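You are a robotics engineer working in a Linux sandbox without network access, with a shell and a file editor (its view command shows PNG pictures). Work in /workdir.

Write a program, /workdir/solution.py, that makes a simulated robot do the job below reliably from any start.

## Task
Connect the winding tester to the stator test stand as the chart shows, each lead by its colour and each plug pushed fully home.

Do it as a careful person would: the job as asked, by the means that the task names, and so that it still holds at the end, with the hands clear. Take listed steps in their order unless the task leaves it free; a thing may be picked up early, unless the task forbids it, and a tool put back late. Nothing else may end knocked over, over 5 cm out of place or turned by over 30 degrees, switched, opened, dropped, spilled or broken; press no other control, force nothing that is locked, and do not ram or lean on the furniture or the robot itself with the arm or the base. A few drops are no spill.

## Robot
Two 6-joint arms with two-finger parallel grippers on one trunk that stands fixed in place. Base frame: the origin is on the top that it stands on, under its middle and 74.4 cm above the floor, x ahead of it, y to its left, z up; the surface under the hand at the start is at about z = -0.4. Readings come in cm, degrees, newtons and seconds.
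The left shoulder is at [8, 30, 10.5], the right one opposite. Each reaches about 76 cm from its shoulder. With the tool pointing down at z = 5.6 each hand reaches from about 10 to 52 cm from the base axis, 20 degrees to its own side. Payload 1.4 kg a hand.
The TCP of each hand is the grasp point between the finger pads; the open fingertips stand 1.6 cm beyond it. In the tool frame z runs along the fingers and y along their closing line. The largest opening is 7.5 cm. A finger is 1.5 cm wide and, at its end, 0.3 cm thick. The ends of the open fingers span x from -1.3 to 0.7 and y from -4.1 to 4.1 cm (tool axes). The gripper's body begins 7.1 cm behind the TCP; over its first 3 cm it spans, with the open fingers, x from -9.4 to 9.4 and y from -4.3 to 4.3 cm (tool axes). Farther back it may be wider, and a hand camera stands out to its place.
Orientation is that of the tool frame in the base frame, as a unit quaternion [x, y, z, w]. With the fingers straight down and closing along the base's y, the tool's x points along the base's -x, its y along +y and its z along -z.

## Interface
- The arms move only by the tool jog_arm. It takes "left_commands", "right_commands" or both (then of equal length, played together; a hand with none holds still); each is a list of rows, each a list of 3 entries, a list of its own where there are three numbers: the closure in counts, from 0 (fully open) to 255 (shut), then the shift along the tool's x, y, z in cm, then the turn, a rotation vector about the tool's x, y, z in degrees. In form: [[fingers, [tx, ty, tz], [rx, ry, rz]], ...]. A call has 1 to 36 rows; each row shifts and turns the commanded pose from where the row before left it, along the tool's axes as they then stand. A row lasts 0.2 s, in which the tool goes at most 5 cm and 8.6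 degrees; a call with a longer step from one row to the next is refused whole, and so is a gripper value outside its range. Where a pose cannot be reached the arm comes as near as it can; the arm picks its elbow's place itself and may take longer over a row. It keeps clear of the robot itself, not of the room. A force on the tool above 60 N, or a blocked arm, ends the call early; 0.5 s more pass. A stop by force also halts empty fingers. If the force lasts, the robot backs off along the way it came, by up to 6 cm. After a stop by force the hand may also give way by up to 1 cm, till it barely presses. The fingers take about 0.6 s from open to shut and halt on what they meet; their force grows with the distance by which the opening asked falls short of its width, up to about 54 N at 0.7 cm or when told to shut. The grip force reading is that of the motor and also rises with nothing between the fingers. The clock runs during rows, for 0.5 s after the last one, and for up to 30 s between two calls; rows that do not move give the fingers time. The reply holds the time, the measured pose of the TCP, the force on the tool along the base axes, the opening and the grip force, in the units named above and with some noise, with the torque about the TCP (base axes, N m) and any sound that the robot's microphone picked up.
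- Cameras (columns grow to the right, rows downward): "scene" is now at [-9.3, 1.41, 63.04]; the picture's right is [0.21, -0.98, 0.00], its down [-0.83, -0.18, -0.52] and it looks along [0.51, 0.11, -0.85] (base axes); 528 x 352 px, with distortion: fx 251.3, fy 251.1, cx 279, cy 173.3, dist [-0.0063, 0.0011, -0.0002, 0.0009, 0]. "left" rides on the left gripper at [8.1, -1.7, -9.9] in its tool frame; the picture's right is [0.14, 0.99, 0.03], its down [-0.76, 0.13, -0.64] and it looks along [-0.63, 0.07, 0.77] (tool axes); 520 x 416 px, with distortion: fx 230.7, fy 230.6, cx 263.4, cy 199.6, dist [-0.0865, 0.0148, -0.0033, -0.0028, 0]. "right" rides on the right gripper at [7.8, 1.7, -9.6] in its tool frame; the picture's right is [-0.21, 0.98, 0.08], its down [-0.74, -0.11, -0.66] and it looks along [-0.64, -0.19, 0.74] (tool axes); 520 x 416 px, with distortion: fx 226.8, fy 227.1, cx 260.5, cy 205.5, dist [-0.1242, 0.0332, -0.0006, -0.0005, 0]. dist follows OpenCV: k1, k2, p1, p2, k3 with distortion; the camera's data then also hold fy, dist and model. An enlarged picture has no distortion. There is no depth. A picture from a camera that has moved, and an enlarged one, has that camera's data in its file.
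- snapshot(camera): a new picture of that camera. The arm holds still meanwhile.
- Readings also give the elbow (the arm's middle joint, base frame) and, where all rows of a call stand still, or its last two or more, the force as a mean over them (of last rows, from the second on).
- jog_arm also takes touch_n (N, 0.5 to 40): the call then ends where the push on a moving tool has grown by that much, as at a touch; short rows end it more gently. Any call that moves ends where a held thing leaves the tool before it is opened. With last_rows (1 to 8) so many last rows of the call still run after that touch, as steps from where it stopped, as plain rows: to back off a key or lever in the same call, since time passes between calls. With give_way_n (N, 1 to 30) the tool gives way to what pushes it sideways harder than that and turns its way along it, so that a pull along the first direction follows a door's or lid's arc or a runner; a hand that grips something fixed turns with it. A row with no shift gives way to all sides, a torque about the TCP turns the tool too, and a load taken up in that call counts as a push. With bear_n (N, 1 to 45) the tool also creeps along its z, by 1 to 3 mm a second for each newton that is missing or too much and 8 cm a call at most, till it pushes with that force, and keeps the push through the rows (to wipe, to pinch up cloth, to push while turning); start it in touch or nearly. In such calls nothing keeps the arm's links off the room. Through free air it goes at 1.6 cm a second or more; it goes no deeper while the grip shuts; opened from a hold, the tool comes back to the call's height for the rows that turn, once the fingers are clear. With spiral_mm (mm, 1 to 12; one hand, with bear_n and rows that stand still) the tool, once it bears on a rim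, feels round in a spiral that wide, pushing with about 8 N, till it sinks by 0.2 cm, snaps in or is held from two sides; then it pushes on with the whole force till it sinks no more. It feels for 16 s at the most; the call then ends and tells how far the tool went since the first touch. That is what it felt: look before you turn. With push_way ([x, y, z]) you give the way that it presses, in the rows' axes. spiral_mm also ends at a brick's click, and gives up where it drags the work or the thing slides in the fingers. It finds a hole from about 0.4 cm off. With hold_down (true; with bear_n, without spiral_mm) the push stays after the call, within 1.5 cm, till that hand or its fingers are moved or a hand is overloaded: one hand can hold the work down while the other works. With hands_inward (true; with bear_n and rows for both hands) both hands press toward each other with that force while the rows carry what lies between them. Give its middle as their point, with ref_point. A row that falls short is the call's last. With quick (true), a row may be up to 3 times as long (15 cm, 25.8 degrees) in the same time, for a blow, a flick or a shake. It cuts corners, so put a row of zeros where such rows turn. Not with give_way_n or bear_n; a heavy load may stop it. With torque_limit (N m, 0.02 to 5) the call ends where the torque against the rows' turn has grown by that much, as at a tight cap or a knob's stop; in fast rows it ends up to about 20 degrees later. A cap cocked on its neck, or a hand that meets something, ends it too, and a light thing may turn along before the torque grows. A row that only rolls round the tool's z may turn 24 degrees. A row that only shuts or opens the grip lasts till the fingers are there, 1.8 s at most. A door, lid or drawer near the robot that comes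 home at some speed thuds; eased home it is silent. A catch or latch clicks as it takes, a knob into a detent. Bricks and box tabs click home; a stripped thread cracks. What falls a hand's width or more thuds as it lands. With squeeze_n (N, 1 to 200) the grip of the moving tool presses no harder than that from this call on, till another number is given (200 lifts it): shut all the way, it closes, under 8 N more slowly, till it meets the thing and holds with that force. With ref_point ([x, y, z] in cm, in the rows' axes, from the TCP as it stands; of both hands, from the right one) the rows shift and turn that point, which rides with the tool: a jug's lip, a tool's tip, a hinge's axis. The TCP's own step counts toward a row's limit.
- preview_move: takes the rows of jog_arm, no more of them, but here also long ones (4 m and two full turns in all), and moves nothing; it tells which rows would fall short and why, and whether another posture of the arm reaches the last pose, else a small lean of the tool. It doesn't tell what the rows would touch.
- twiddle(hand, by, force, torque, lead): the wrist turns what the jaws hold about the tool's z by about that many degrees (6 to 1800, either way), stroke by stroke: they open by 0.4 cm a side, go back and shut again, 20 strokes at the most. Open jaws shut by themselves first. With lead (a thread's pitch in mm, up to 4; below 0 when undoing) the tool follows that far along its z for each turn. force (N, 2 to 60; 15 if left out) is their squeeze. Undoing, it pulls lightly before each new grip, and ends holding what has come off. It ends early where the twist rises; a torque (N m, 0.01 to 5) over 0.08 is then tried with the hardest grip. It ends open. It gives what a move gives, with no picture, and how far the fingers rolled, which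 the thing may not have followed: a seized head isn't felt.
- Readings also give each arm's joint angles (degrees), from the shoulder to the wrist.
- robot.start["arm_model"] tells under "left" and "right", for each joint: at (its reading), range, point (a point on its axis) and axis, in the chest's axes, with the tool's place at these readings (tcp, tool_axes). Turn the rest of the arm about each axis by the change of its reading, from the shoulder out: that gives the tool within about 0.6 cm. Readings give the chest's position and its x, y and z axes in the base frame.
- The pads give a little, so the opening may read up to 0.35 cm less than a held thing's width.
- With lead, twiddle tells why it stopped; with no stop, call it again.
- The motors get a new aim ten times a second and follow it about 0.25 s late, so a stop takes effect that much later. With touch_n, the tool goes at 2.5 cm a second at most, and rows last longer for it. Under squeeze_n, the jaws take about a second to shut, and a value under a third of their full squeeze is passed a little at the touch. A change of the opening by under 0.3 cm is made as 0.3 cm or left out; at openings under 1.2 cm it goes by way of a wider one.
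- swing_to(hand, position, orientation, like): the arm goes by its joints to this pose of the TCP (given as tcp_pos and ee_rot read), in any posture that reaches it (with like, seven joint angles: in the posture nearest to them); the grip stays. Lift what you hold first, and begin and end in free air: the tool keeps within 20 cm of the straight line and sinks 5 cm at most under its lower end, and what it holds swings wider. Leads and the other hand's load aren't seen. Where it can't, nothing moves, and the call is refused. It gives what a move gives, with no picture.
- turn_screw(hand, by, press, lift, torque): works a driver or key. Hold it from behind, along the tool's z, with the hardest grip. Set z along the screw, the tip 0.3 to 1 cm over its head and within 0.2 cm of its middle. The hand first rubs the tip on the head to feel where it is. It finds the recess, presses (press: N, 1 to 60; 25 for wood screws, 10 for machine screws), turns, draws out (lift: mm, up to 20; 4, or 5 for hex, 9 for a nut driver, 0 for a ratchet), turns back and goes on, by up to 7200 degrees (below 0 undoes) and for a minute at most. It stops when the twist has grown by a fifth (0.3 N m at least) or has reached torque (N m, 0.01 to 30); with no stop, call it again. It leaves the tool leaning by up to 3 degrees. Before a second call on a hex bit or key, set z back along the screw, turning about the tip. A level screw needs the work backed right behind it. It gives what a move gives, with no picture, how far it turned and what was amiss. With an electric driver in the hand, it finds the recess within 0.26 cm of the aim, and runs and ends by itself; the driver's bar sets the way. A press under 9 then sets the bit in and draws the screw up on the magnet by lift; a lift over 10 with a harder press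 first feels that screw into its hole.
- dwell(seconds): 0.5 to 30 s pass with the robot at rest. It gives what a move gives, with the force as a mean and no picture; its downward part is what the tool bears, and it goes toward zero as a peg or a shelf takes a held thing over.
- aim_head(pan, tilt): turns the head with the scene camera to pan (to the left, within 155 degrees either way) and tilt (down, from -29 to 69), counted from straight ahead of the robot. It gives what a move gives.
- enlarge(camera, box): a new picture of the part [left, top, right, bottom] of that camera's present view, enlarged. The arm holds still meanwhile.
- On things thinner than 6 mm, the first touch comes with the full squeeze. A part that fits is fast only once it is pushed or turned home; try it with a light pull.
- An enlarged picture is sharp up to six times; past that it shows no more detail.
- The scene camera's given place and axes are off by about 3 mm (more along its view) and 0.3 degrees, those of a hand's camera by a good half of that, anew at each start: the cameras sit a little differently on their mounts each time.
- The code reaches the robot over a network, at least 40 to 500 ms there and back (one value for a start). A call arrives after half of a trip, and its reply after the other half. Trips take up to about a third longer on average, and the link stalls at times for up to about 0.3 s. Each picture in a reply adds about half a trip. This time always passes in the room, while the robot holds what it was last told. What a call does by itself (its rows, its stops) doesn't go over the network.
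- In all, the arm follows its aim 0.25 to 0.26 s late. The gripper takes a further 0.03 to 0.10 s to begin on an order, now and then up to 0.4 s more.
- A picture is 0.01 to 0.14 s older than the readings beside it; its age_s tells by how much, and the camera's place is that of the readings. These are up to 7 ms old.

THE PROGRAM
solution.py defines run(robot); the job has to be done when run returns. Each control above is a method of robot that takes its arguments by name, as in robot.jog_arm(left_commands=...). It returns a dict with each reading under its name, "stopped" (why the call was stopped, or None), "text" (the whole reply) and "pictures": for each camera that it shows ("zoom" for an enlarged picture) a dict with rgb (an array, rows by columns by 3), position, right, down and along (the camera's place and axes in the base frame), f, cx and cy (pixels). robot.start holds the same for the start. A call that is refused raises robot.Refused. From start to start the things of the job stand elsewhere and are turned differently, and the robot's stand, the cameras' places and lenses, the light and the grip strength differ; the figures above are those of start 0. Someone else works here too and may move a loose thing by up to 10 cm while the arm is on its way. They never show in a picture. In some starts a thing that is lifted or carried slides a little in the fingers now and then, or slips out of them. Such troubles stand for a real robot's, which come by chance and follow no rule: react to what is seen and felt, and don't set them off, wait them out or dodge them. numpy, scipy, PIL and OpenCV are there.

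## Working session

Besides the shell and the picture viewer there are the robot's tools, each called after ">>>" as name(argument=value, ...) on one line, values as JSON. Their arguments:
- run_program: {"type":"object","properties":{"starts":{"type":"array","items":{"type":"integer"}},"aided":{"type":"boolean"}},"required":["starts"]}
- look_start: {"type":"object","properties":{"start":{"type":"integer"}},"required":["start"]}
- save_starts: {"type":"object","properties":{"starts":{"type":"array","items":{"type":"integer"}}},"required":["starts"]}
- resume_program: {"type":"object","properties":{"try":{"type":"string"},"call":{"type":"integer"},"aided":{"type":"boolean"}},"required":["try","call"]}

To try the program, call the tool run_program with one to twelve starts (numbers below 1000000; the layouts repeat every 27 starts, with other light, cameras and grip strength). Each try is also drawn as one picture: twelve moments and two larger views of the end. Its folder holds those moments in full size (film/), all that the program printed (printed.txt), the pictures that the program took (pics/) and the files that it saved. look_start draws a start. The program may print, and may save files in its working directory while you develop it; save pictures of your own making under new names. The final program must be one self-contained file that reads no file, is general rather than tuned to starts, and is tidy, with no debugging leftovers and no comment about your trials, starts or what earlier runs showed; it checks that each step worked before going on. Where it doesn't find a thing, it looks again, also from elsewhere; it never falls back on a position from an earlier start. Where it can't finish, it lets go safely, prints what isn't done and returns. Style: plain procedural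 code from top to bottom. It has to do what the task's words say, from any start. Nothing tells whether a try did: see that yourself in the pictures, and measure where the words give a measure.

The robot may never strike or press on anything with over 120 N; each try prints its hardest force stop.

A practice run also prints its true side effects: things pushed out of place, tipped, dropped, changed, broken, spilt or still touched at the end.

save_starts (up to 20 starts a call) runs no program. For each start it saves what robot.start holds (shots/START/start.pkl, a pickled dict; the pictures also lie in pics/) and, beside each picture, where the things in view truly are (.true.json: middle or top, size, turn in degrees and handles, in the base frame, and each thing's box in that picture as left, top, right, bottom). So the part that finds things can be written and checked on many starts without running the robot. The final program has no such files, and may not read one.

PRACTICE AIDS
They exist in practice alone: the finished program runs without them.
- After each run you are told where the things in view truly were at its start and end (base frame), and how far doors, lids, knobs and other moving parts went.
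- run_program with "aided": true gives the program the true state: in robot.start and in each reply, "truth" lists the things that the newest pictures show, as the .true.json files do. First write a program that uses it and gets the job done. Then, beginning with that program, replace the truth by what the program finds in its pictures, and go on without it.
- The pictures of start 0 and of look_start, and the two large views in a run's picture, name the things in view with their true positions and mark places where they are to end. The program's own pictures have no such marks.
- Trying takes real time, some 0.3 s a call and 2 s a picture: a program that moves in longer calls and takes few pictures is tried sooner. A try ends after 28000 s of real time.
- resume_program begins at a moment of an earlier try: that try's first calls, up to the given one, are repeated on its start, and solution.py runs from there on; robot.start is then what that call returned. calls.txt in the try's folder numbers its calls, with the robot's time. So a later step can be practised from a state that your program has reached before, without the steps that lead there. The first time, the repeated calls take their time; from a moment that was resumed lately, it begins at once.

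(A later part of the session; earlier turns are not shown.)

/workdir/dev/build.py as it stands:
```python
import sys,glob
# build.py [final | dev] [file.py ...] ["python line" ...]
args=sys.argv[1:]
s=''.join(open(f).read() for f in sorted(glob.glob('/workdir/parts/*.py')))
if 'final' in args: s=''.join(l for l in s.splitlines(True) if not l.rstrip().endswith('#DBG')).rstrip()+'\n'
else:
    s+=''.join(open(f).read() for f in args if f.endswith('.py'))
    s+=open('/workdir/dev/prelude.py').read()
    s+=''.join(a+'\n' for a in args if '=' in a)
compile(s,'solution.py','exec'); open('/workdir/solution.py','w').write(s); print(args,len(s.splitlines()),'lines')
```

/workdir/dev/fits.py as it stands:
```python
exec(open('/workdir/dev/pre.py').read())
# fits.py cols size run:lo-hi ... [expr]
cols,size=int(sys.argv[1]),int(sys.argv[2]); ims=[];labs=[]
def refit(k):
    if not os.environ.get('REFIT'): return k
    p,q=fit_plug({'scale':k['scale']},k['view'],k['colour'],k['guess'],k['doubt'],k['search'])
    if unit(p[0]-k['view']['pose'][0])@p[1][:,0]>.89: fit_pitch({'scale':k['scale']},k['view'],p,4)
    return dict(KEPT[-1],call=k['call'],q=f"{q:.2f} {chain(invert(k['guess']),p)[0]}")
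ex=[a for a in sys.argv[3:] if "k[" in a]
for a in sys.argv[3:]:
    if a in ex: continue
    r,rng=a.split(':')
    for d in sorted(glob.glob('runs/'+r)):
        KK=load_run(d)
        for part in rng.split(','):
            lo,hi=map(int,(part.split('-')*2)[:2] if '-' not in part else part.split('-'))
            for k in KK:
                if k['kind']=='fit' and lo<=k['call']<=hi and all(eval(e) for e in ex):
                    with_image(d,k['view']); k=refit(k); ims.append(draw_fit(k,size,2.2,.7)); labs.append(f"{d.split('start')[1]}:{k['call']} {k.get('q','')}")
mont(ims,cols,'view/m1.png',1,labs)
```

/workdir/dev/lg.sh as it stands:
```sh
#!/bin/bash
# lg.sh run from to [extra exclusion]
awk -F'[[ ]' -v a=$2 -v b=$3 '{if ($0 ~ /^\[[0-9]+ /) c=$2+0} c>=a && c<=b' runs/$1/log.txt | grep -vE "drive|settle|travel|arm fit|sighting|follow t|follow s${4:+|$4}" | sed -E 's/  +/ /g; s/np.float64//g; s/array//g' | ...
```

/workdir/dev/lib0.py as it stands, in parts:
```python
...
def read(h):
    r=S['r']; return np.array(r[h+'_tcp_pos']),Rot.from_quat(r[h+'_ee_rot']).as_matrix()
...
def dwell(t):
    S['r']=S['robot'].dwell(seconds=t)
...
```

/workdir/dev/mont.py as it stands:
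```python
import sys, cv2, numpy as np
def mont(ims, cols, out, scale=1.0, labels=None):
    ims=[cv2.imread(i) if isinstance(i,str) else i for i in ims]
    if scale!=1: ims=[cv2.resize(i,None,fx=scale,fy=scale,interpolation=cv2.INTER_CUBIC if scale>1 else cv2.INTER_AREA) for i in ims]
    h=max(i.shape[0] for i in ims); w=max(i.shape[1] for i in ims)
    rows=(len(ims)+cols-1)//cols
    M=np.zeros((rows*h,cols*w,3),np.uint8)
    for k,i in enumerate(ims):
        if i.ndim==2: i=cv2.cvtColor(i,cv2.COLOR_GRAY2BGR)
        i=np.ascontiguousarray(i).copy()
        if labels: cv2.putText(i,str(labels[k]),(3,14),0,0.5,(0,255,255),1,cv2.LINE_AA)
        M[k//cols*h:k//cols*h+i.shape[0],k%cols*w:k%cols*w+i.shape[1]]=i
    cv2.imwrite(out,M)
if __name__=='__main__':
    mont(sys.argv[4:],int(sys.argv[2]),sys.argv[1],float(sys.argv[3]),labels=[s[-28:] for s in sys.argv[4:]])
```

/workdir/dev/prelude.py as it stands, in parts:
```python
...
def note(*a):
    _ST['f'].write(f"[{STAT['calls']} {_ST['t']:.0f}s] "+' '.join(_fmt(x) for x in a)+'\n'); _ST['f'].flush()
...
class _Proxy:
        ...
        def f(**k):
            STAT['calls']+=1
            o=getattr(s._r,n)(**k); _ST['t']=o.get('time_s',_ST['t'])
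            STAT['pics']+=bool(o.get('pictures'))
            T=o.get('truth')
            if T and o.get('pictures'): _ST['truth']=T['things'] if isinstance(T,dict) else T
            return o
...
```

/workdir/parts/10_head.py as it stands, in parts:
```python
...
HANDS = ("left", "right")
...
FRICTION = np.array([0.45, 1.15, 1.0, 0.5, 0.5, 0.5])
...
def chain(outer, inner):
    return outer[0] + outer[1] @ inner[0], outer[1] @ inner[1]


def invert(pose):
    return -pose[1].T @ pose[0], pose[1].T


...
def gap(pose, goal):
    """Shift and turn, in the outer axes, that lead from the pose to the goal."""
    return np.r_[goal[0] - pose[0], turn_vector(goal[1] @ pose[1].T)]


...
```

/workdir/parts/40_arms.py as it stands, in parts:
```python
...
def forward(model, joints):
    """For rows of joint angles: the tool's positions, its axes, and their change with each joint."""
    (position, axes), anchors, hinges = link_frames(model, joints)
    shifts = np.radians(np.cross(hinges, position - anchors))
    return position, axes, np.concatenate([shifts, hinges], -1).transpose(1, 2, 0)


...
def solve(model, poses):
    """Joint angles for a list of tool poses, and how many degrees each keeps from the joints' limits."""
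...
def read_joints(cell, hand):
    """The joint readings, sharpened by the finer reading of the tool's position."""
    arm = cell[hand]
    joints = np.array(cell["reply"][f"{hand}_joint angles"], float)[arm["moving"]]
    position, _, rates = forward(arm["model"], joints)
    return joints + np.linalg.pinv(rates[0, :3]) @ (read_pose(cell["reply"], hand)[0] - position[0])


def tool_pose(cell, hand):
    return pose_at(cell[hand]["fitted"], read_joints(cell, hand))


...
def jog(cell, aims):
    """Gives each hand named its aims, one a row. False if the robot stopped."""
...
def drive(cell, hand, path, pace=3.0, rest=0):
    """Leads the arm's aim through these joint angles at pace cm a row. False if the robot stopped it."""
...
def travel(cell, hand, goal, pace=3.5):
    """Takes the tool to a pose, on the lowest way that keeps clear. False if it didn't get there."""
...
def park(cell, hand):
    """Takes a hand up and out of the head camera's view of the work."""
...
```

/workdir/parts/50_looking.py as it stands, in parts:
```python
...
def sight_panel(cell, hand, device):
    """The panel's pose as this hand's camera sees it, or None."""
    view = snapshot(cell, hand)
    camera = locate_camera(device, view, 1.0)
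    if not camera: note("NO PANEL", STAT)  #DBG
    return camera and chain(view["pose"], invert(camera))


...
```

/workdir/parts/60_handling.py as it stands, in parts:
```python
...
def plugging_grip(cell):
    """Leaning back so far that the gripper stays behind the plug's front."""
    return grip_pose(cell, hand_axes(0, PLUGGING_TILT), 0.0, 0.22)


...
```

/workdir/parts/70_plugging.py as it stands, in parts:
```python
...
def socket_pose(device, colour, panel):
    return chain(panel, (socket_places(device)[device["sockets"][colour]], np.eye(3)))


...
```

```bash
cd /workdir && for n in 2 6 23; do echo "=== $n"; dev/lg.sh 017_start$n 0 330 "sight|candidate|ready|rel |gauge|panel |hold |grip|spot|hands|line" | cut -c1-120 | head -48; done
```

```text
=== 2
[38 67s] #### ROUND 1 {'tester': {}, 'stand': {}}
[48 67s] == PLUG black tester
[54 87s] TAKE FAILED 3.59
[56 92s] SETBACK black
[56 92s] #### ROUND 2 {'tester': {}, 'stand': {}}
[67 94s] == PLUG black tester
[71 109s] TAKE FAILED 3.59
[73 114s] SETBACK black
[73 114s] #### ROUND 3 {'tester': {}, 'stand': {}}
[84 117s] == RELAY blue right for right
[100 159s] #### ROUND 4 {'tester': {}, 'stand': {}}
[111 162s] == PLUG blue stand
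[124 196s] held blue [-0.19 0.12 0.06] 0.84
[124 196s] pitch 0.20 9.81 14.78
[147 230s] FED blue stand guess [-0.2 0. 0. ] tip [0.16 0.05 0.04]
[149 234s] held blue [-0.25 0.03 0.1 ] 0.76
[149 234s] pitch -1.40 2.24 4.86
[174 272s] FED blue stand guess [-0.2 0. 0.17] tip [-0.06 0.07 0.02]
[176 276s] held blue [-0.04 0. 0.01] 0.74
[176 276s] pitch -0.00 10.49 16.14
[197 308s] FED blue stand guess [-0.2 0. -0.17] tip [-0.58 0.01 -0.09]
[199 312s] held blue [-0.01 0. -0. ] 0.72
[199 312s] pitch -0.10 2.15 5.17
[220 345s] FED blue stand guess [-0.2 0.17 0.05] tip [-0.08 0.08 0.02]
[222 348s] held blue [-0.01 0. 0. ] 0.74
[222 348s] pitch -0.00 2.19 4.15
[248 389s] FED blue stand guess [-0.2 -0.17 0.05] tip [-0.64 -0. -0.96]
[250 392s] held blue [-0.05 0.01 0.02] 0.70
[250 392s] pitch -0.10 5.55 11.77
[276 433s] FED blue stand guess [-0.2 0. 0.35] tip [-0.11 0.08 0.04]
[278 436s] held blue [ 0.09 -0.01 -0.03] 0.80
[278 436s] pitch 0.40 8.28 16.09
[296 464s] FED blue stand guess [-0.2 0. -0.35] tip [-0.58 0.2 -1.54]
[298 468s] held blue [-0.04 0.01 0.01] 0.70
[298 468s] pitch -0.00 4.10 9.64
[303 482s] SETBACK blue
[303 482s] #### ROUND 5 {'tester': {}, 'stand': {}}
[314 485s] == PLUG blue stand
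[327 519s] held blue [-0.13 0.09 0.04] 0.81
[327 519s] pitch 0.50 9.31 14.81
=== 6
[38 54s] #### ROUND 1 {'tester': {}, 'stand': {}}
[48 54s] == PLUG black tester
[54 70s] TAKE FAILED 3.60
[56 73s] SETBACK black
[56 73s] #### ROUND 2 {'tester': {}, 'stand': {}}
[67 78s] == PLUG black tester
[73 94s] TAKE FAILED 3.60
[75 98s] SETBACK black
[75 98s] #### ROUND 3 {'tester': {}, 'stand': {}}
[86 103s] == RELAY blue right for right
[102 135s] #### ROUND 4 {'tester': {}, 'stand': {}}
[113 138s] == PLUG blue tester
[127 167s] held blue [-0.1 -0.04 0.02] 0.85
[127 167s] pitch 1.20 4.72 7.33
[147 193s] FED blue tester guess [-0.2 0. 0. ] tip [-0.2 0.29 -0.15]
[149 196s] held blue [ 0.01 0. -0. ] 0.85
[149 196s] pitch -0.10 3.19 4.12
[173 227s] FED blue tester guess [-0.2 0. 0.17] tip [-0.22 0.34 0.06]
[175 229s] held blue [ 0.06 -0. -0.14] 0.81
[175 229s] pitch 3.80 3.77 6.17
[184 241s] FED blue tester guess [-0.2 0. -0.17] tip [-0.15 0.19 -0.06]
[186 244s] held blue [-0.05 0.01 0.02] 0.83
[186 244s] pitch -0.10 2.29 2.32
[212 278s] FED blue tester guess [-0.2 0.17 0.05] tip [-0.21 0.53 -0.03]
[214 281s] held blue [-0.01 0. 0.01] 0.80
[214 281s] pitch -0.10 6.10 6.49
[240 315s] FED blue tester guess [-0.2 -0.17 0.05] tip [0.25 0. 0.07]
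[242 318s] held blue [-0.08 0.01 0.05] 0.79
[242 318s] pitch -0.70 3.30 3.47
[268 353s] FED blue tester guess [-0.2 0. 0.35] tip [-0.3 0.3 0.24]
[270 356s] held blue [ 0.07 -0.01 -0.04] 0.78
[270 356s] pitch 0.80 3.12 3.09
[296 390s] FED blue tester guess [-0.2 0. -0.35] tip [-0.22 -0.02 -0.64]
[298 393s] held blue [-0.02 0. 0.01] 0.79
[298 393s] pitch 1.40 1.16 1.44
[303 405s] SETBACK blue
[303 405s] #### ROUND 5 {'tester': {}, 'stand': {}}
[314 410s] == PLUG blue tester
[328 440s] held blue [-0.11 -0.05 -0. ] 0.83
[328 440s] pitch 1.10 9.51 10.01
=== 23
[38 55s] #### ROUND 1 {'stand': {}, 'tester': {}}
[48 55s] == PLUG black stand
[54 69s] TAKE FAILED 3.60
[56 72s] SETBACK black
[56 72s] #### ROUND 2 {'stand': {}, 'tester': {}}
[67 75s] == PLUG black stand
[73 88s] TAKE FAILED 3.60
[75 92s] SETBACK black
[75 92s] #### ROUND 3 {'stand': {}, 'tester': {}}
[86 95s] == RELAY blue left for left
[100 124s] #### ROUND 4 {'stand': {}, 'tester': {}}
[111 127s] == PLUG blue tester
[125 153s] held blue [-0.05 -0.01 0.01] 0.83
[125 153s] pitch 0.90 13.86 17.53
[148 182s] FED blue tester guess [-0.2 0. 0. ] tip [ 0.32 -0. 0.03]
[150 184s] held blue [-0.11 -0.01 0.05] 0.73
[150 184s] pitch -0.60 7.26 10.12
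[159 196s] FED blue tester guess [-0.2 0. 0.17] tip [ 0.23 -0.02 0.04]
[161 199s] held blue [-0.07 -0.01 0.02] 0.65
[161 199s] pitch 0.10 5.17 6.45
[173 214s] FED blue tester guess [-0.2 0. -0.17] tip [-0.31 -0.16 -0.94]
[175 217s] held blue [ 0.07 0.01 -0.03] 0.83
[175 217s] pitch 0.30 7.18 9.48
[196 243s] FED blue tester guess [-0.2 0.17 0.05] tip [ 0.21 -0.01 0.05]
[198 246s] held blue [-0.04 -0. 0.03] 0.81
[198 246s] pitch -0.50 7.76 12.40
[204 254s] FED blue tester guess [-0.2 -0.17 0.05] tip [-0.28 -0.48 -0.76]
[206 257s] held blue [-0.02 0. -0. ] 0.81
[206 257s] pitch 0.20 23.10 27.87
[231 288s] FED blue tester guess [-0.2 0. 0.35] tip [ 0.14 -0.02 0.06]
[233 291s] held blue [-0.02 -0. 0.01] 0.74
[233 291s] pitch -0.10 7.89 12.42
[259 324s] FED blue tester guess [-0.2 0. -0.35] tip [-0.26 -0.07 -0.07]
[261 327s] held blue [ 0.05 0. -0.02] 0.81
[261 327s] pitch 0.40 4.53 6.15
[266 339s] SETBACK blue
[266 339s] #### ROUND 5 {'stand': {}, 'tester': {}}
[277 341s] == PLUG blue tester
[291 367s] held blue [-0.02 -0.01 -0.01] 0.83
[291 367s] pitch 0.90 8.83 9.75
[305 384s] FED blue tester guess [-0.2 0. 0. ] tip [ 0.33 -0. 0.03]
[307 387s] held blue [-0.12 -0.01 0.04] 0.83
[307 387s] pitch -0.50 10.26 13.47
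```

```bash
cd /workdir && python3 dev/fits.py 4 300 017_start0:333 017_start11:288 017_start5:243-248 && dev/lg.sh 017_start11 330 999 "sight|candidate|ready|line|rel |gauge|panel |pitch|hold |grip|spot|hands" | cut -c1-140 | head -30; dev/lg.sh 017_start0 405 999 "sight|candidate|ready|line|rel |gauge|panel |pitch|hold |grip|spot|hands" | cut -c1-140 | head
```

```text
[330 542s] PUSH yellow tester 8 [0.95 0. 0.1 ] [-0.07 0.01 -0.05] None False
[332 547s] PUSH yellow tester 10 [1.01 0. 0.1 ] [-0.07 0.01 -0.05] None False
[334 551s] PUSH yellow tester 12 [1.04 0. 0.1 ] [-0.06 0.01 -0.11] None False
[336 556s] PUSH yellow tester 15 [1.05 0. 0.09] [-0.08 -0.04 -0.14] None False
[338 560s] PUSH yellow tester 18 [1.05 0. 0.09] [-0.08 -0.04 -0.14] None False
[340 564s] PUSH yellow tester 22 [1.06 0. 0.09] [-0.07 -0.03 -0.13] None False
[342 575s] touch [0.33 0.52 0.55] [51.87 15.55 11.08]
[346 579s] PUSH yellow tester 9 [1.06 0. 0.08] [0. 0.02 0.02] [51.92 16.48 11.52] False
[348 584s] PUSH yellow tester 12 [1.05 0. 0.08] [ 0. 0. -0.03] [51.57 16.68 11.5 ] False
[350 588s] PUSH yellow tester 15 [1.06 0. 0.08] [-0. -0.02 -0.04] [51.25 16.79 11.48] False
[352 592s] PUSH yellow tester 18 [1.06 0. 0.08] [0. 0. 0.01] [50.9 16.85 11.48] False
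[354 597s] PUSH yellow tester 22 [1.08 0. 0.07] [ 0.01 -0.06 -0.15] [50.61 16.79 11.43] False
[355 601s] SAYS heard: snap
[356 601s] PUSH yellow tester 27 [1.3 0. 0.07] [ 0.01 -0.08 -0.26] [50.16 16.81 11.42] True
[356 601s] BIAS yellow left [-0.37 0. 0.07]
[357 601s] held yellow [-0.33 -0.03 0.11] 0.76
[359 610s] PLUGGED yellow tester True
[362 615s] #### ROUND 6 {'tester': {'black': False, 'blue': True, 'red': True, 'yellow': True}, 'stand': {}}
[364 618s] seat tester black -0.26 [13.72 0.04 -0.39] 0.79
[364 618s] seat tester blue -0.24 [ 7.81 -0.04 -0.15] 0.47
[364 618s] seat tester red -0.24 [ 0.14 -0.05 -0.11] 0.67
[364 618s] seat tester yellow -0.23 [-4.33 -0.02 -0.14] 0.69
[377 618s] == RELAY green right for right
[393 659s] #### ROUND 7 {'tester': {'black': False, 'blue': True, 'red': True, 'yellow': True}, 'stand': {}}
[395 662s] seat tester black -0.25 [15.27 0. -0.31] 0.78
[395 662s] seat tester blue -0.22 [ 7.92 -0.03 -0.2 ] 0.47
[395 662s] seat tester red -0.23 [ 0.17 -0.07 -0.1 ] 0.68
[395 662s] seat tester yellow -0.22 [-4.89 -0.01 -0.16] 0.68
[408 662s] == PLUG green stand
[420 690s] held green [ 0.07 -0.05 -0.04] 0.76
[405 664s] PUSH yellow tester 9 [ 1.04 -0.01 0.07] [ 0.01 0.03 -0.02] [58.23 10.22 11.58] False
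[407 668s] PUSH yellow tester 12 [ 1.04 -0.01 0.07] [0.04 0.12 0.03] [58.02 10.47 11.58] False
[409 673s] PUSH yellow tester 15 [ 1.06 -0.02 0.07] [ 0.02 0.07 -0.01] [57.76 10.61 11.56] False
[411 677s] PUSH yellow tester 18 [ 1.08 -0.02 0.07] [ 0.18 0.2 -0.23] [57.46 10.76 11.55] False
[413 682s] PUSH yellow tester 22 [ 1.1 -0.01 0.07] [ 0.5 0.33 -1.12] [56.84 11.13 11.53] False
[415 686s] PUSH yellow tester 27 [ 1.19 -0. 0.07] [ 1.19 0.53 -2.92] [55.95 11.68 11.51] False
[417 690s] PUSH yellow tester 33 [1.28 0.01 0.07] [ 2.24 0.54 -5.4 ] [55.55 11.91 11.53] False
[419 698s] PLUGGED yellow tester False
[422 704s] #### ROUND 9 {'tester': {'blue': True, 'red': False, 'yellow': False}, 'stand': {}}
[422 704s] END real 1122.61 cpu 106.88
```

View /workdir/view/m1.png

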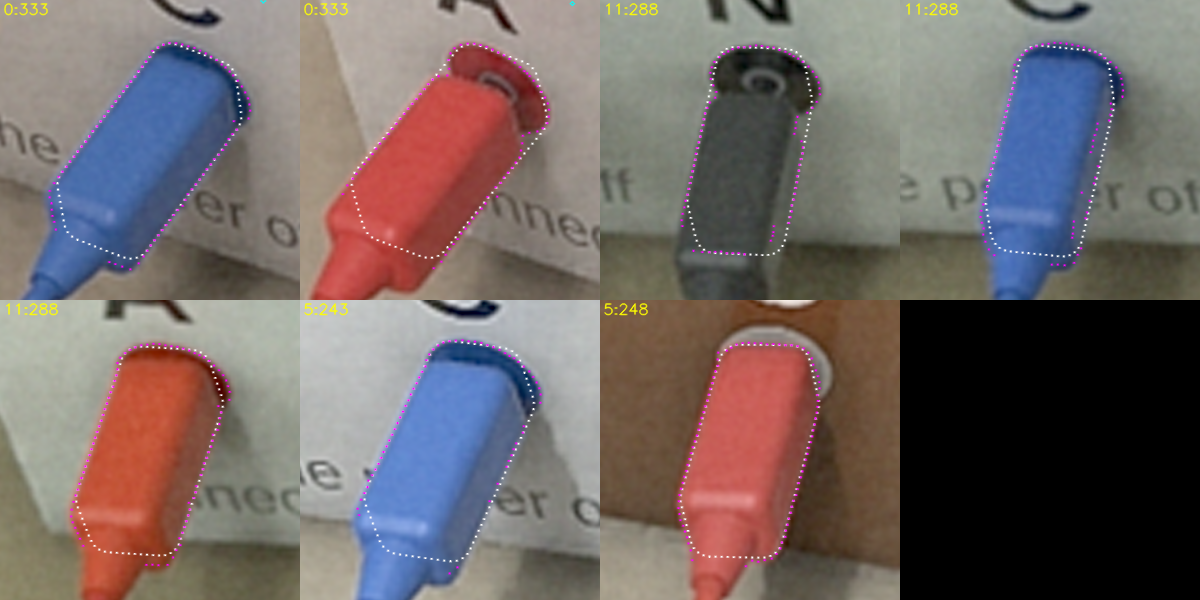

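```bash
cd /workdir && cat dev/x0.py; grep -A400 "^\[125 " runs/017_start0/log.txt | grep -E "line|drive|settle" | sed -n '18,52p' | sed -E 's/  +/ /g' | cut -c1-200
```

```text
def setup(robot):
    cell={'robot':robot,'reply':robot.start,'table':-0.55,'devices':{},'lenses':{c:as_view(p) for c,p in robot.start['pictures'].items()}}
    for h in HANDS: cell[h]=new_arm(robot.start,h)
    for h in HANDS: park(cell,h)
    robot.aim_head(pan=0,tilt=55); snapshot(cell,'scene')
    views=scan_bench(cell); survey_devices(cell,views)
    return cell
def xfind(cell,colour):
    views=scan_bench(cell); z=cell['table']+PLUG_HALF[2]*cell['scale']
    im,seen=table_map(views,z); out=[]
    for sc,pose in plug_candidates(likeness(blur(im,1),colour)*seen,z)[:4]:
        v=max(views,key=lambda v:resample(v,pose[0][None,None])[1].item())
        p,q=fit_plug(cell,v,colour,pose,[.5,.5,.02,3,3,10],.5)
        if q>.6: out.append(p)
    return out
def grip_pose(cell,flip,tilt,along,up):
    axes=hand_axes(flip,tilt)
    return np.array([along,0,up-PLUG_HALF[2]*cell['scale']])-axes@FINGER_CORNER,axes
def level(p): return p[0],turn([0,0,heading(p[1][:,0])])
def xtake(cell,h,colour,plug,grip):
    arm=cell[h]; arm['opening']=4.0
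    note('travel',travel(cell,h,shifted(chain(level(plug),grip),5*UP)))
    plug,q=fit_plug(cell,close_up(cell,h,plug[0],11),colour,level(plug),[1,1,1,2,2,5],2.0); note('hover',plug[0],turn_vector(plug[1]),q)
    glide(cell,h,shifted(chain(level(plug),grip),1.8*UP),within=.15)
    plug,q=fit_plug(cell,close_up(cell,h,plug[0],8),colour,level(plug),[.4,.4,.4,2,2,3],.8); note('low',plug[0],turn_vector(plug[1]),q)
    arm['opening']=2.8
    glide(cell,h,chain(level(plug),grip),.7,within=.06)
    rel=chain(invert(tool_pose(cell,h)),level(plug)); note('rel',rel[0],invert(grip)[0],cell['reply'][h+'_contact_force'])
    fit_plug(cell,close_up(cell,h,plug[0],6),colour,level(plug),[.4,.4,.4,2,2,3],.8)
    note('width',set_fingers(cell,h,0)); arm['held']=rel[0]*[1,0,1],turn([0,turn_vector(grip[1]@rel[1])[1],0])@grip[1].T
    glide(cell,h,shifted(tool_pose(cell,h),5*UP))
    return xheld(cell,h,colour)
def xheld(cell,h,colour):
    arm=cell[h]; tool=tool_pose(cell,h); g=chain(tool,arm['held'])
    p,q=fit_plug(cell,close_up(cell,h,g[0],5),colour,g,[.4,.3,.3,.3,.05,.05],.6)
    arm['held']=chain(invert(tool),p); note('held',arm['held'][0],turn_vector(hand_axes(0,40)@arm['held'][1]),q)

import pickle
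def xsave(cell,name,**k):
    note('SAVE',name); pickle.dump(({k:v for k,v in cell.items() if k!='robot'},k),open(name+'.pkl','wb'))
def xload(robot,path):
    cell,k=pickle.load(open(path,'rb')); cell['robot']=robot; return cell,k
def xforce(arm,q,f,at):
    p,R,J=forward(arm['fitted'],q)
    return (np.degrees(J[0,:3].T@f)/100+J[0,3:].T@np.cross(R[0]@at,f)/100)/STIFFNESS
[138 195s] drive l 5 q [ 24. 3. 126. 8. 93. 7.] lead [ 0.16 -0.28 -0.63 0.86 0.03 0. ] tcp [42.11, 14.07, 5.45] F [-3.3, 0.3, -2.7] w 1.26
[138 195s] settle left [-0.09 0.05 -0.05 0.12 -0. 0.1 ] -> [ 0.24 0.07 0.02 -0.27 -0.01 0.11] lead [ 0.16 -0.28 -0.63 0.86 0.03 0. ]
[139 197s] drive l 5 q [ 24. 4. 126. 8. 93. 7.] lead [ 0.28 0.42 0.04 -0.91 0.05 0. ] tcp [42.03, 13.95, 5.24] F [-3.5, 1.8, 0.3] w 1.26
[139 197s] settle left [ 0.24 0.07 0.02 -0.27 -0.01 0.11] -> [ 0.03 -0.2 -0.09 -0.1 -0.01 0.11] lead [ 0.28 0.42 0.04 -0.91 0.05 0. ]
[140 197s] line [-0.5 -0.04 -0.24]
[141 199s] drive l 5 q [ 24. 4. 126. 8. 93. 7.] lead [ 0.02 -1.27 -0.58 -1.19 -0.02 -0.01] tcp [42.08, 13.95, 5.39] F [0.8, -0.2, -3.4] w 1.26
[141 199s] settle left [-0.09 -0.19 -0.07 -0.21 -0.02 0.1 ] -> [-0.09 -0.05 0.06 -0.31 -0.08 0.09] lead [ 0.02 -1.27 -0.58 -1.19 -0.02 -0.01]
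[142 201s] drive l 5 q [ 24. 4. 126. 8. 93. 7.] lead [-0.01 -0.48 0.95 -1.15 0.03 0. ] tcp [42.16, 13.95, 5.38] F [3.3, -1.4, 1.4] w 1.26
[142 201s] settle left [-0.09 -0.05 0.06 -0.31 -0.08 0.09] -> [-0.05 -0.12 0.01 -0.01 -0.09 0.09] lead [-0.01 -0.48 0.95 -1.15 0.03 0. ]
[143 201s] line [-0.37 -0.06 -0.14]
[144 204s] drive l 5 q [ 24. 4. 126. 8. 93. 7.] lead [ 0.07 -1.32 0.21 0.8 0.12 0.01] tcp [42.16, 14.05, 5.44] F [3.0, -2.3, -2.5] w 1.26
[144 204s] settle left [-0.09 -0.18 -0.04 0.08 -0.02 0.1 ] -> [ 0.07 -0.05 -0.01 -0.11 0.06 0.11] lead [ 0.07 -1.32 0.21 0.8 0.12 0.01]
[145 205s] drive l 5 q [ 25. 3. 126. 8. 93. 7.] lead [ 0.03 -1.1 0.13 -0.9 -0.01 -0.01] tcp [42.19, 13.82, 5.66] F [2.8, -1.4, -0.9] w 1.26
[145 205s] settle left [ 0.07 -0.05 -0.01 -0.11 0.06 0.11] -> [-0.24 0.2 -0.06 0.24 0. 0.1 ] lead [ 0.03 -1.1 0.13 -0.9 -0.01 -0.01]
[146 205s] line [-0.27 -0.07 0.11]
[147 208s] drive l 5 q [ 24. 3. 126. 8. 93. 7.] lead [0.15 0.37 0.15 0.58 0.11 0.01] tcp [42.04, 14.0, 5.42] F [-2.3, 0.5, -0.1] w 1.26
[147 208s] settle left [-0.08 0.08 -0.03 0.25 0.01 0.12] -> [ 0.09 -0.08 -0.06 -0.25 0.08 0.13] lead [0.15 0.37 0.15 0.58 0.11 0.01]
[148 210s] drive l 5 q [ 24. 3. 126. 8. 93. 7.] lead [ 0.12 -1.09 -0.58 -0.96 -0.03 -0.01] tcp [42.16, 13.93, 5.61] F [1.7, -0.8, -2.2] w 1.26
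[148 210s] settle left [ 0.09 -0.08 -0.06 -0.25 0.08 0.13] -> [ 0.04 0.05 0.01 -0.01 0. 0.12] lead [ 0.12 -1.09 -0.58 -0.96 -0.03 -0.01]
[149 210s] line [-0.37 -0.06 0.03]
[150 213s] drive l 5 q [ 24. 3. 126. 8. 93. 7.] lead [ 0.01 0.31 0.15 -0.07 0.01 0.01] tcp [42.16, 13.92, 5.51] F [-0.6, -1.0, 1.2] w 1.26
[150 213s] settle left [-0.09 0.08 -0.03 -0.01 -0. 0.11] -> [-0.12 -0.08 -0.06 0.09 -0.03 0.11] lead [ 0.01 0.31 0.15 -0.07 0.01 0.01]
[151 214s] drive l 5 q [ 24. 3. 126. 8. 93. 7.] lead [-0.04 -1.05 -0.6 0.53 0.07 -0.01] tcp [42.14, 13.95, 5.58] F [-0.7, 0.8, -2.8] w 1.26
[151 214s] settle left [-0.12 -0.08 -0.06 0.09 -0.03 0.11] -> [-0.08 0.05 -0.02 -0.09 -0.01 0.11] lead [-0.04 -1.05 -0.6 0.53 0.07 -0.01]
[152 218s] drive l 16 q [ 24. 6. 122. 10. 93. 7.] lead [-0.17 0.54 -1.2 -2.43 -0.69 0. ] tcp [43.33, 13.74, 5.58] F [-7.2, 2.7, -0.4] w 1.26
[155 224s] drive l 13 q [ 24. 6. 122. 10. 93. 7.] lead [-0.16 0.52 -0.26 -0.82 -0.61 0. ] tcp [43.31, 13.76, 5.57] F [-2.6, 0.7, 1.6] w 1.26
[157 228s] drive l 13 q [ 24. 6. 122. 10. 93. 7.] lead [-0.15 0.49 -0.23 -0.77 -0.59 0.11] tcp [43.32, 13.76, 5.57] F [-3.4, 0.6, 0.5] w 1.26
[159 232s] drive l 13 q [ 24. 6. 122. 10. 93. 7.] lead [-0.15 0.32 -0.01 -0.76 -0.58 -0.07] tcp [43.42, 13.7, 5.59] F [-0.7, -0.1, 0.3] w 1.26
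[161 237s] drive l 13 q [ 24. 6. 122. 10. 93. 7.] lead [-0.1 0.51 -0.32 -0.58 -0.5 0.11] tcp [43.45, 13.7, 5.59] F [0.1, -0.2, -0.7] w 1.26
[163 241s] drive l 13 q [ 24. 7. 121. 9. 93. 7.] lead [-0.06 0.21 -0.12 -0.34 -0.46 -0.09] tcp [43.64, 13.63, 5.57] F [-2.6, 0.8, -1.0] w 1.26
[165 245s] drive l 13 q [ 24. 7. 121. 10. 93. 7.] lead [ 0.01 0.26 -0.08 -0.54 -0.42 0.12] tcp [43.81, 13.62, 5.57] F [-0.3, -0.6, -0.2] w 1.26
[167 250s] drive l 13 q [ 24. 7. 121. 10. 93. 7.] lead [-0.11 0.37 -0.07 -0.74 -0.44 -0.02] tcp [43.89, 13.55, 5.6] F [0.1, 0.0, 0.6] w 1.26
[169 254s] drive l 13 q [ 24. 8. 120. 10. 93. 7.] lead [-0.14 0.33 0.1 -1.28 -0.45 -0.01] tcp [43.86, 13.51, 5.58] F [0.0, 0.3, 0.1] w 1.26
[171 262s] drive r 28 q [ 29. 57. 40. 30. 43. -27.] lead [-0.2 -1.95 0.87 -1.01 -0.64 -0.45] tcp [56.03, 9.7, 12.86] F [9.7, 4.9, 1.8] w 0.00
[172 264s] drive r 8 q [ 29. 54. 50. 18. 42. -27.] lead [-0.25 -0.44 1.24 1.63 0.26 -0.78] tcp [56.39, 10.07, 11.86] F [9.7, 5.1, 2.9] w 0.00
```

```bash
cd /workdir && cat > dev/x1.py <<'EOF'
import pickle
def work(cell):
    R=[]; rng=np.random.default_rng(1)
    for h,kind in (('left','tester'),('right','stand')):
        arm=cell[h]; dev=cell['devices'][kind]; arm['opening']=1.3
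        mouth=socket_pose(dev,'yellow',dev['pose'])
        T=lambda b:chain(chain(mouth,([-b,0,1.0],np.eye(3))),plugging_grip(cell))
        travel(cell,h,T(6)); (q0,q1),_=solve(arm['fitted'],[T(6),T(5)]); way=q1-q0; sg=np.sign(way); note('way',way,'lead',arm['lead'][1])
        def rec(tag,see=True):
            p=sight_panel(cell,h,dev) if see else None
            R.append((h,tag,arm['aim'].copy(),read_joints(cell,h),p and chain(invert(p),tool_pose(cell,h)),chain(invert(dev['pose']),tool_pose(cell,h))))
        drive(cell,h,[q0-2*sg],1,2); a=q0-2*sg
        if h=='left':
            for i,s in enumerate([1]*22+[-1]*22):
                a=a+s*.17*sg; jog(cell,{h:[a]}); rec('hyst',i%4==3)
        for i in range(6):
            g=q0+rng.uniform(-.5,.5,6); drive(cell,h,[g+rng.uniform(-2,2,6)],1,1)
            jog(cell,{h:[g+sg*FRICTION*1.8*(1-k/12)*(-1)**k for k in range(13)]}); rec('d2')
        for i in range(6):
            g=q0+rng.uniform(-.5,.5,6); drive(cell,h,[g+rng.uniform(-2,2,6)],1,1)
            jog(cell,{h:[g+sg*FRICTION*1.6*(1-k/24)*np.cos(k*np.pi/2) for k in range(24)]}); rec('d4')
        for i in range(6):
            g=q0+rng.uniform(-.5,.5,6); back=g-sg*(np.maximum(abs(way),1.0)+FRICTION)
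            drive(cell,h,[back],1,1); jog(cell,{h:list(np.linspace(back+2*sg*FRICTION,g+sg*FRICTION,7))+[g+sg*FRICTION]}); rec('stroke')
        cell['reply']=cell['robot'].dwell(seconds=10); rec('dwell')
        park(cell,h)
    pickle.dump(R,open('R.pkl','wb'))
EOF
python3 dev/build.py dev/x1.py
```

```text
['dev/x1.py'] 1454 lines
```

>>> run_program(starts=[0,6])

```text
start 0: the program ran to its end; ended at 371 s after 211 calls; force stops 0; side effects: none; picture: runs/018_start0/film.png
truly, at the start (base frame, cm): red test lead middle [29.7, -1.5, -0.1]; red plug middle [34.5, 23.6, 0.3], turned -155.0 degrees; red plug middle [26.2, -25.6, 0.3], turned -178.0 degrees; yellow test lead middle [20.8, 9.6, -0.1]; yellow plug middle [22.6, 35.0, 0.3], turned -155.0 degrees; yellow plug middle [21.7, -16.2, 0.3], turned -84.0 degrees; blue test lead middle [39.2, 8.8, -0.1]; blue plug middle [42.8, 34.1, 0.3], turned -35.0 degrees; blue plug middle [36.9, -16.9, 0.3], turned -52.0 degrees; black test lead middle [24.5, 2.0, -0.1]; black plug middle [28.8, 26.2, 0.3], turned -85.0 degrees; black plug middle [13.9, -19.6, 0.3], turned -178.0 degrees; green test lead middle [34.1, -6.0, 0.0]; green plug middle [42.7, 18.6, 0.3], turned -144.0 degrees; green plug middle [28.9, -30.7, 0.3], turned -22.0 degrees; stator test stand middle [46.5, -19.6, 6.7], turned -96.0 degrees
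truly, at the end (base frame, cm): red test lead middle [29.7, -1.5, -0.1]; red plug middle [34.5, 23.6, 0.3], turned -155.0 degrees; red plug middle [26.2, -25.6, 0.3], turned -178.0 degrees; yellow test lead middle [20.8, 9.6, -0.1]; yellow plug middle [22.6, 35.0, 0.3], turned -155.0 degrees; yellow plug middle [21.7, -16.2, 0.3], turned -84.0 degrees; blue test lead middle [39.2, 8.8, -0.1]; blue plug middle [42.8, 34.1, 0.3], turned -35.0 degrees; blue plug middle [36.9, -16.9, 0.3], turned -52.0 degrees; black test lead middle [24.5, 2.0, -0.1]; black plug middle [28.8, 26.2, 0.3], turned -85.0 degrees; black plug middle [13.9, -19.6, 0.3], turned -178.0 degrees; green test lead middle [34.1, -6.0, 0.0]; green plug middle [42.7, 18.6, 0.3], turned -144.0 degrees; green plug middle [28.9, -30.7, 0.3], turned -22.0 degrees; phase separator middle [29.0, 53.9, 4.6], turned -98.0 degrees

start 6: the program ran to its end; ended at 327 s after 211 calls; force stops 0; side effects: none; picture: runs/018_start6/film.png
truly, at the start (base frame, cm): red test lead middle [29.5, -15.1, -0.4]; red plug middle [30.2, 11.0, -0.2], turned -136.0 degrees; red plug middle [28.2, -41.2, -0.2], turned 4.0 degrees; yellow test lead middle [15.1, -3.3, -0.6]; yellow plug middle [13.7, 20.4, -0.2], turned -57.0 degrees; yellow plug middle [15.2, -26.9, -0.2], turned -55.0 degrees; blue test lead middle [37.9, -7.1, -0.6]; blue plug middle [39.7, 19.0, -0.2], turned -160.0 degrees; blue plug middle [36.3, -33.1, -0.2], turned -9.0 degrees; black test lead middle [25.9, -7.1, -0.6]; black plug middle [20.4, 16.4, -0.2], turned 177.0 degrees; black plug middle [25.5, -29.0, -0.2], turned 17.0 degrees; green test lead middle [27.2, -6.6, -0.2]; green plug middle [25.4, 17.8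, -0.2], turned -93.0 degrees; green plug middle [30.9, -29.9, -0.2], turned -150.0 degrees; stator test stand middle [47.0, -24.9, 6.2], turned -87.0 degrees
truly, at the end (base frame, cm): red test lead middle [29.5, -15.1, -0.4]; red plug middle [30.2, 11.0, -0.2], turned -136.0 degrees; red plug middle [28.2, -41.2, -0.2], turned 4.0 degrees; yellow test lead middle [15.1, -3.3, -0.6]; yellow plug middle [13.7, 20.4, -0.2], turned -57.0 degrees; yellow plug middle [15.2, -26.9, -0.2], turned -55.0 degrees; blue test lead middle [37.9, -7.1, -0.6]; blue plug middle [39.7, 19.0, -0.2], turned -160.0 degrees; blue plug middle [36.3, -33.1, -0.2], turned -9.0 degrees; black test lead middle [25.9, -7.1, -0.6]; black plug middle [20.4, 16.4, -0.2], turned 177.0 degrees; black plug middle [25.5, -29.0, -0.2], turned 17.0 degrees; green test lead middle [27.2, -6.6, -0.2]; green plug middle [25.4, 17.8, -0.2], turned -93.0 degrees; green plug middle [30.9, -29.9, -0.2], turned -150.0 degrees; phase separator middle [29.2, 43.2, 3.9], turned -93.0 degrees
```

```bash
cd /workdir && cat > dev/f1.py <<'EOF'
exec(open('/workdir/dev/pre.py').read())
for s in (0,6):
    R=pickle.load(open(f'runs/018_start{s}/R.pkl','rb')); print('start',s); os.system(f"grep way runs/018_start{s}/log.txt")
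    H=[r for r in R if r[1]=='hyst']
    if s==0:
      for r in H[::2]: print(r[2]-H[0][2],r[2]-r[3], gap(r[5],r[4]) if r[4] else '')
    for r in H:
        if r[4]: print('  vis',gap(r[5],r[4]))
    for h in HANDS:
        for t in ('d2','d4','stroke'):
            X=[r for r in R if r[0]==h and r[1]==t]; e=np.array([r[2]-r[3] for r in X]); v=np.array([gap(r[5],r[4]) for r in X if r[4]])
            print(h,t,'mean',e.mean(0),'sd',e.std(0),'vis sd',v.std(0))
        d=[r for r in R if r[0]==h and r[1]=='dwell'][0]; print('creep',d[3]-X[-1][3])
EOF
python3 dev/f1.py | sed -E 's/  +/ /g'
```

```text
[39 67s] way [ 0.07 2.17 -2.16 -0.01 0.04 0.05] lead [0.35 0.46 0.99 0.94 0.45 0.45]
[153 252s] way [-1.39 1.84 -1.36 -0.97 -0.79 -1.24] lead [0.33 0.33 0.79 0.79 0.76 0.45]
[39 58s] way [-1.17 1.47 -1.61 -0.33 -0.63 -1.09] lead [0.15 0.61 0.96 0.83 0.3 0.5 ]
[153 220s] way [-0.4 2.6 -1.68 -0.96 -0.26 -0.3 ] lead [0.34 0.36 0.76 0.84 0.71 0.5 ]
start 0
[0. 0. 0. 0. 0. 0.] [-0.17 -0.81 0.64 0.64 -0.27 -0.38] 
[ 0.34 0.34 -0.34 -0.34 0.34 0.34] [-0.02 -0.47 0.29 0.29 0.01 -0.06] 
[ 0.68 0.68 -0.68 -0.68 0.68 0.68] [ 0.16 -0.16 -0.05 -0.03 0.33 0.29] 
[ 1.02 1.02 -1.02 -1.02 1.02 1.02] [ 0.42 0.16 -0.42 -0.29 0.46 0.53] 
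[ 1.36 1.36 -1.36 -1.36 1.36 1.36] [ 0.48 0.38 -0.5 -0.65 0.54 0.56] 
[ 1.7 1.7 -1.7 -1.7 1.7 1.7] [ 0.19 0.65 -0.66 -0.94 0.15 0.41] 
[ 2.04 2.04 -2.04 -2.04 2.04 2.04] [ 0.48 0.73 -0.74 -1.13 0.51 0.64] 
[ 2.38 2.38 -2.38 -2.38 2.38 2.38] [ 0.35 0.57 -0.5 -1.18 0.43 0.49] 
[ 2.72 2.72 -2.72 -2.72 2.72 2.72] [ 0.39 0.64 -0.61 -1.31 0.48 0.73] 
[ 3.06 3.06 -3.06 -3.06 3.06 3.06] [ 0.35 0.6 -0.55 -1.02 0.5 0.37] 
[ 3.4 3.4 -3.4 -3.4 3.4 3.4] [ 0.36 0.62 -0.62 -1.31 0.56 0.41] 
[ 3.4 3.4 -3.4 -3.4 3.4 3.4] [ 0.06 0.66 -0.64 -0.9 -0.04 0.21] 
[ 3.06 3.06 -3.06 -3.06 3.06 3.06] [-0.14 0.3 -0.25 -0.42 -0.4 -0.13] 
[ 2.72 2.72 -2.72 -2.72 2.72 2.72] [-0.36 -0.05 0.08 -0.08 -0.45 -0.17] 
[ 2.38 2.38 -2.38 -2.38 2.38 2.38] [-0.42 -0.36 0.42 0.25 -0.58 -0.31] 
[ 2.04 2.04 -2.04 -2.04 2.04 2.04] [-0.58 -0.66 0.74 0.59 -0.61 -0.35] 
[ 1.7 1.7 -1.7 -1.7 1.7 1.7] [-0.36 -0.99 0.88 0.5 -0.33 -0.3 ] 
[ 1.36 1.36 -1.36 -1.36 1.36 1.36] [-0.4 -0.91 0.73 0.76 -0.37 -0.44] 
[ 1.02 1.02 -1.02 -1.02 1.02 1.02] [-0.27 -1.15 0.74 0.95 -0.24 -0.37] 
[ 0.68 0.68 -0.68 -0.68 0.68 0.68] [-0.46 -0.99 0.32 1.16 -0.36 -0.51] 
[ 0.34 0.34 -0.34 -0.34 0.34 0.34] [-0.46 -1.02 0.57 1.4 -0.32 -0.45] 
[0. 0. 0. 0. 0. 0.] [-0.45 -1.31 0.92 0.93 -0.43 -0.39] 
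 vis [-0. -0.06 -0.18 -0.3 -0.14 -0.05]
 vis [-0.01 0.04 -0.16 -0.28 -0.12 0.03]
 vis [-0. 0.03 -0.15 -0.21 -0.1 0. ]
 vis [-0.01 0.03 -0.14 -0.32 -0.04 0.01]
 vis [-0.01 0.03 -0.17 -0.34 -0.04 -0.01]
 vis [ 0. -0.11 -0.14 -0.21 -0.13 -0.15]
 vis [ 0.01 -0.19 -0.16 -0.26 -0.13 -0.22]
 vis [ 0.05 -0.2 -0.19 -0.24 -0.14 -0.24]
 vis [ 0.04 -0.16 -0.19 -0.18 0.02 -0.22]
 vis [ 0.03 -0.17 -0.19 -0.21 -0.13 -0.19]
 vis [ 0.03 -0.2 -0.23 -0.26 -0.08 -0.22]
left d2 mean [-0.09 -0.31 -0.1 -0.23 -0.17 -0.19] sd [0.2 0.17 0.17 0.35 0.12 0.12] vis sd [0.01 0.06 0.01 0.03 0.04 0.1 ]
left d4 mean [-0.28 -0.25 -0.14 0.13 -0.18 -0.03] sd [0.07 0.06 0.11 0.26 0.16 0.13] vis sd [0.02 0.05 0.01 0.04 0.03 0.07]
left stroke mean [ 0.28 0.72 -1.02 -0.7 0.33 0.43] sd [0.11 0.09 0.19 0.21 0.18 0.11] vis sd [0.01 0.02 0.01 0.03 0.04 0.04]
creep [ 0.02 0.04 -0.01 0.02 -0.01 0.1 ]
right d2 mean [ 0.12 -0.22 0.02 -0.18 -0.29 0.3 ] sd [0.19 0.08 0.2 0.19 0.3 0.25] vis sd [0.03 0.05 0.02 0.05 0.03 0.09]
right d4 mean [ 0.06 -0.18 0.13 -0.1 0.1 0.27] sd [0.13 0.09 0.15 0.18 0.24 0.14] vis sd [0.03 0.06 0.01 0.04 0.05 0.1 ]
right stroke mean [-0.49 0.72 -0.94 -0.85 -0.96 -0.48] sd [0.06 0.13 0.1 0.2 0.14 0.13] vis sd [0.01 0.02 0.02 0.01 0.08 0.04]
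creep [ 0.01 0.01 -0. -0.01 -0.01 0. ]
start 6
 vis [-0.03 -0.06 0.02 -0.27 -0.31 -0.16]
 vis [-0.07 -0.09 0.02 -0.28 -0.31 -0.22]
 vis [-0.04 -0.06 0.06 -0.32 -0.33 -0.11]
 vis [-0.07 -0.07 0.07 -0.3 -0.27 -0.18]
 vis [-0.07 -0.09 0.08 -0.3 -0.22 -0.21]
 vis [-0.04 -0.06 0.05 -0.26 -0.22 -0.19]
 vis [ 0.08 0.1 0.04 -0.2 -0.25 0.02]
 vis [ 0.09 0.06 0.02 -0.22 -0.15 -0.05]
 vis [ 0.09 0.06 0.02 -0.2 -0.22 0.06]
 vis [ 0.1 0.1 -0.01 -0.17 -0.31 0. ]
 vis [ 0.08 0.07 -0.03 -0.21 -0.28 0.13]
left d2 mean [ 0.06 0.05 -0.23 -0.33 0.02 -0.03] sd [0.15 0.27 0.12 0.47 0.32 0.11] vis sd [0.03 0.05 0.01 0.02 0.01 0.1 ]
left d4 mean [ 0.01 -0.1 0.12 -0.11 0.27 0.32] sd [0.09 0.2 0.06 0.14 0.22 0.1 ] vis sd [0.03 0.04 0.02 0.03 0.06 0.05]
left stroke mean [-0.18 0.79 -0.43 -1.29 -0.51 -0.25] sd [0.09 0.18 0.23 0.19 0.12 0.1 ] vis sd [0.01 0.01 0.01 0.02 0.06 0.02]
creep [ 0.02 -0.01 0.03 -0.07 -0.01 -0. ]
right d2 mean [ 0.24 -0.01 0.06 -0.4 -0.18 0.27] sd [0.21 0.2 0.16 0.16 0.26 0.34] vis sd [0.01 0.06 0.01 0.04 0.1 0.11]
right d4 mean [ 0.22 -0.07 0.13 -0.23 0.14 0.21] sd [0.11 0.12 0.12 0.27 0.33 0.26] vis sd [0. 0.05 0.01 0.04 0.05 0.11]
right stroke mean [-0.26 0.81 -1. -0.94 -0.78 -0.49] sd [0.14 0.15 0.12 0.1 0.2 0.22] vis sd [0.02 0.01 0.03 0.03 0.16 0.05]
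creep [-0.01 -0. 0. 0. 0.01 -0. ]
```

```bash
cd /workdir && cat > dev/f2.py <<'EOF'
exec(open('/workdir/dev/pre.py').read())
import re
for s in (0,2,5,6,11,23):
    cell=pickle.load(open(f'runs/017_start{s}/cell_38.pkl','rb'))
    for h in HANDS:
        A=[];B=[]
        for l in open(f'runs/017_start{s}/log.txt'):
            m=re.search(r'drive (\w) \d+ q \[(.*?)\] lead \[(.*?)\] tcp .* F \[(.*?)\]',l)
            if m and m[1]==h[0]:
                q=np.array(m[2].split(),float); e=np.array(m[3].split(),float); F=np.array(m[4].split(','),float)
                J=forward(cell[h]['model'],q)[2][0].copy(); J[:3]=np.degrees(J[:3])/100
                if q[2]<60: continue
                A.append(-np.linalg.inv(J.T)[:3]*np.radians(e)); B.append(F)
        if len(A)<60: continue
        A=np.concatenate(A);B=np.concatenate(B); f=least_squares(lambda k:A@k-B,np.ones(6)*30,loss='soft_l1'); print(s,h,len(B)//3,f.x,np.median(abs(f.fun)))
EOF
python3 dev/f2.py
```

```text
0 left 196 [14.91 39.62 39.62  6.56 -1.17 -0.33] 0.7584049086865261
2 left 201 [ 9.61 38.83 40.33  2.01 -3.97  1.17] 0.6779989554523432
2 right 244 [37.16 40.66 40.55  7.73 -5.49  4.61] 0.6706488042250044
5 left 136 [ 0.68  3.7   3.13  0.44 -1.71 -0.03] 1.1877154064981306
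6 right 294 [28.09 37.68 31.79 -3.32 10.02  0.96] 0.8346405189879087
11 left 163 [17.89 41.35 33.81  8.89  1.21  4.51] 0.7930561762160224
11 right 80 [12.35 30.88 29.08 12.19 13.48 -3.34] 0.8609996210537211
23 left 416 [25.24 40.29 36.92  5.07 -2.55  6.71] 0.6648078162698019
```

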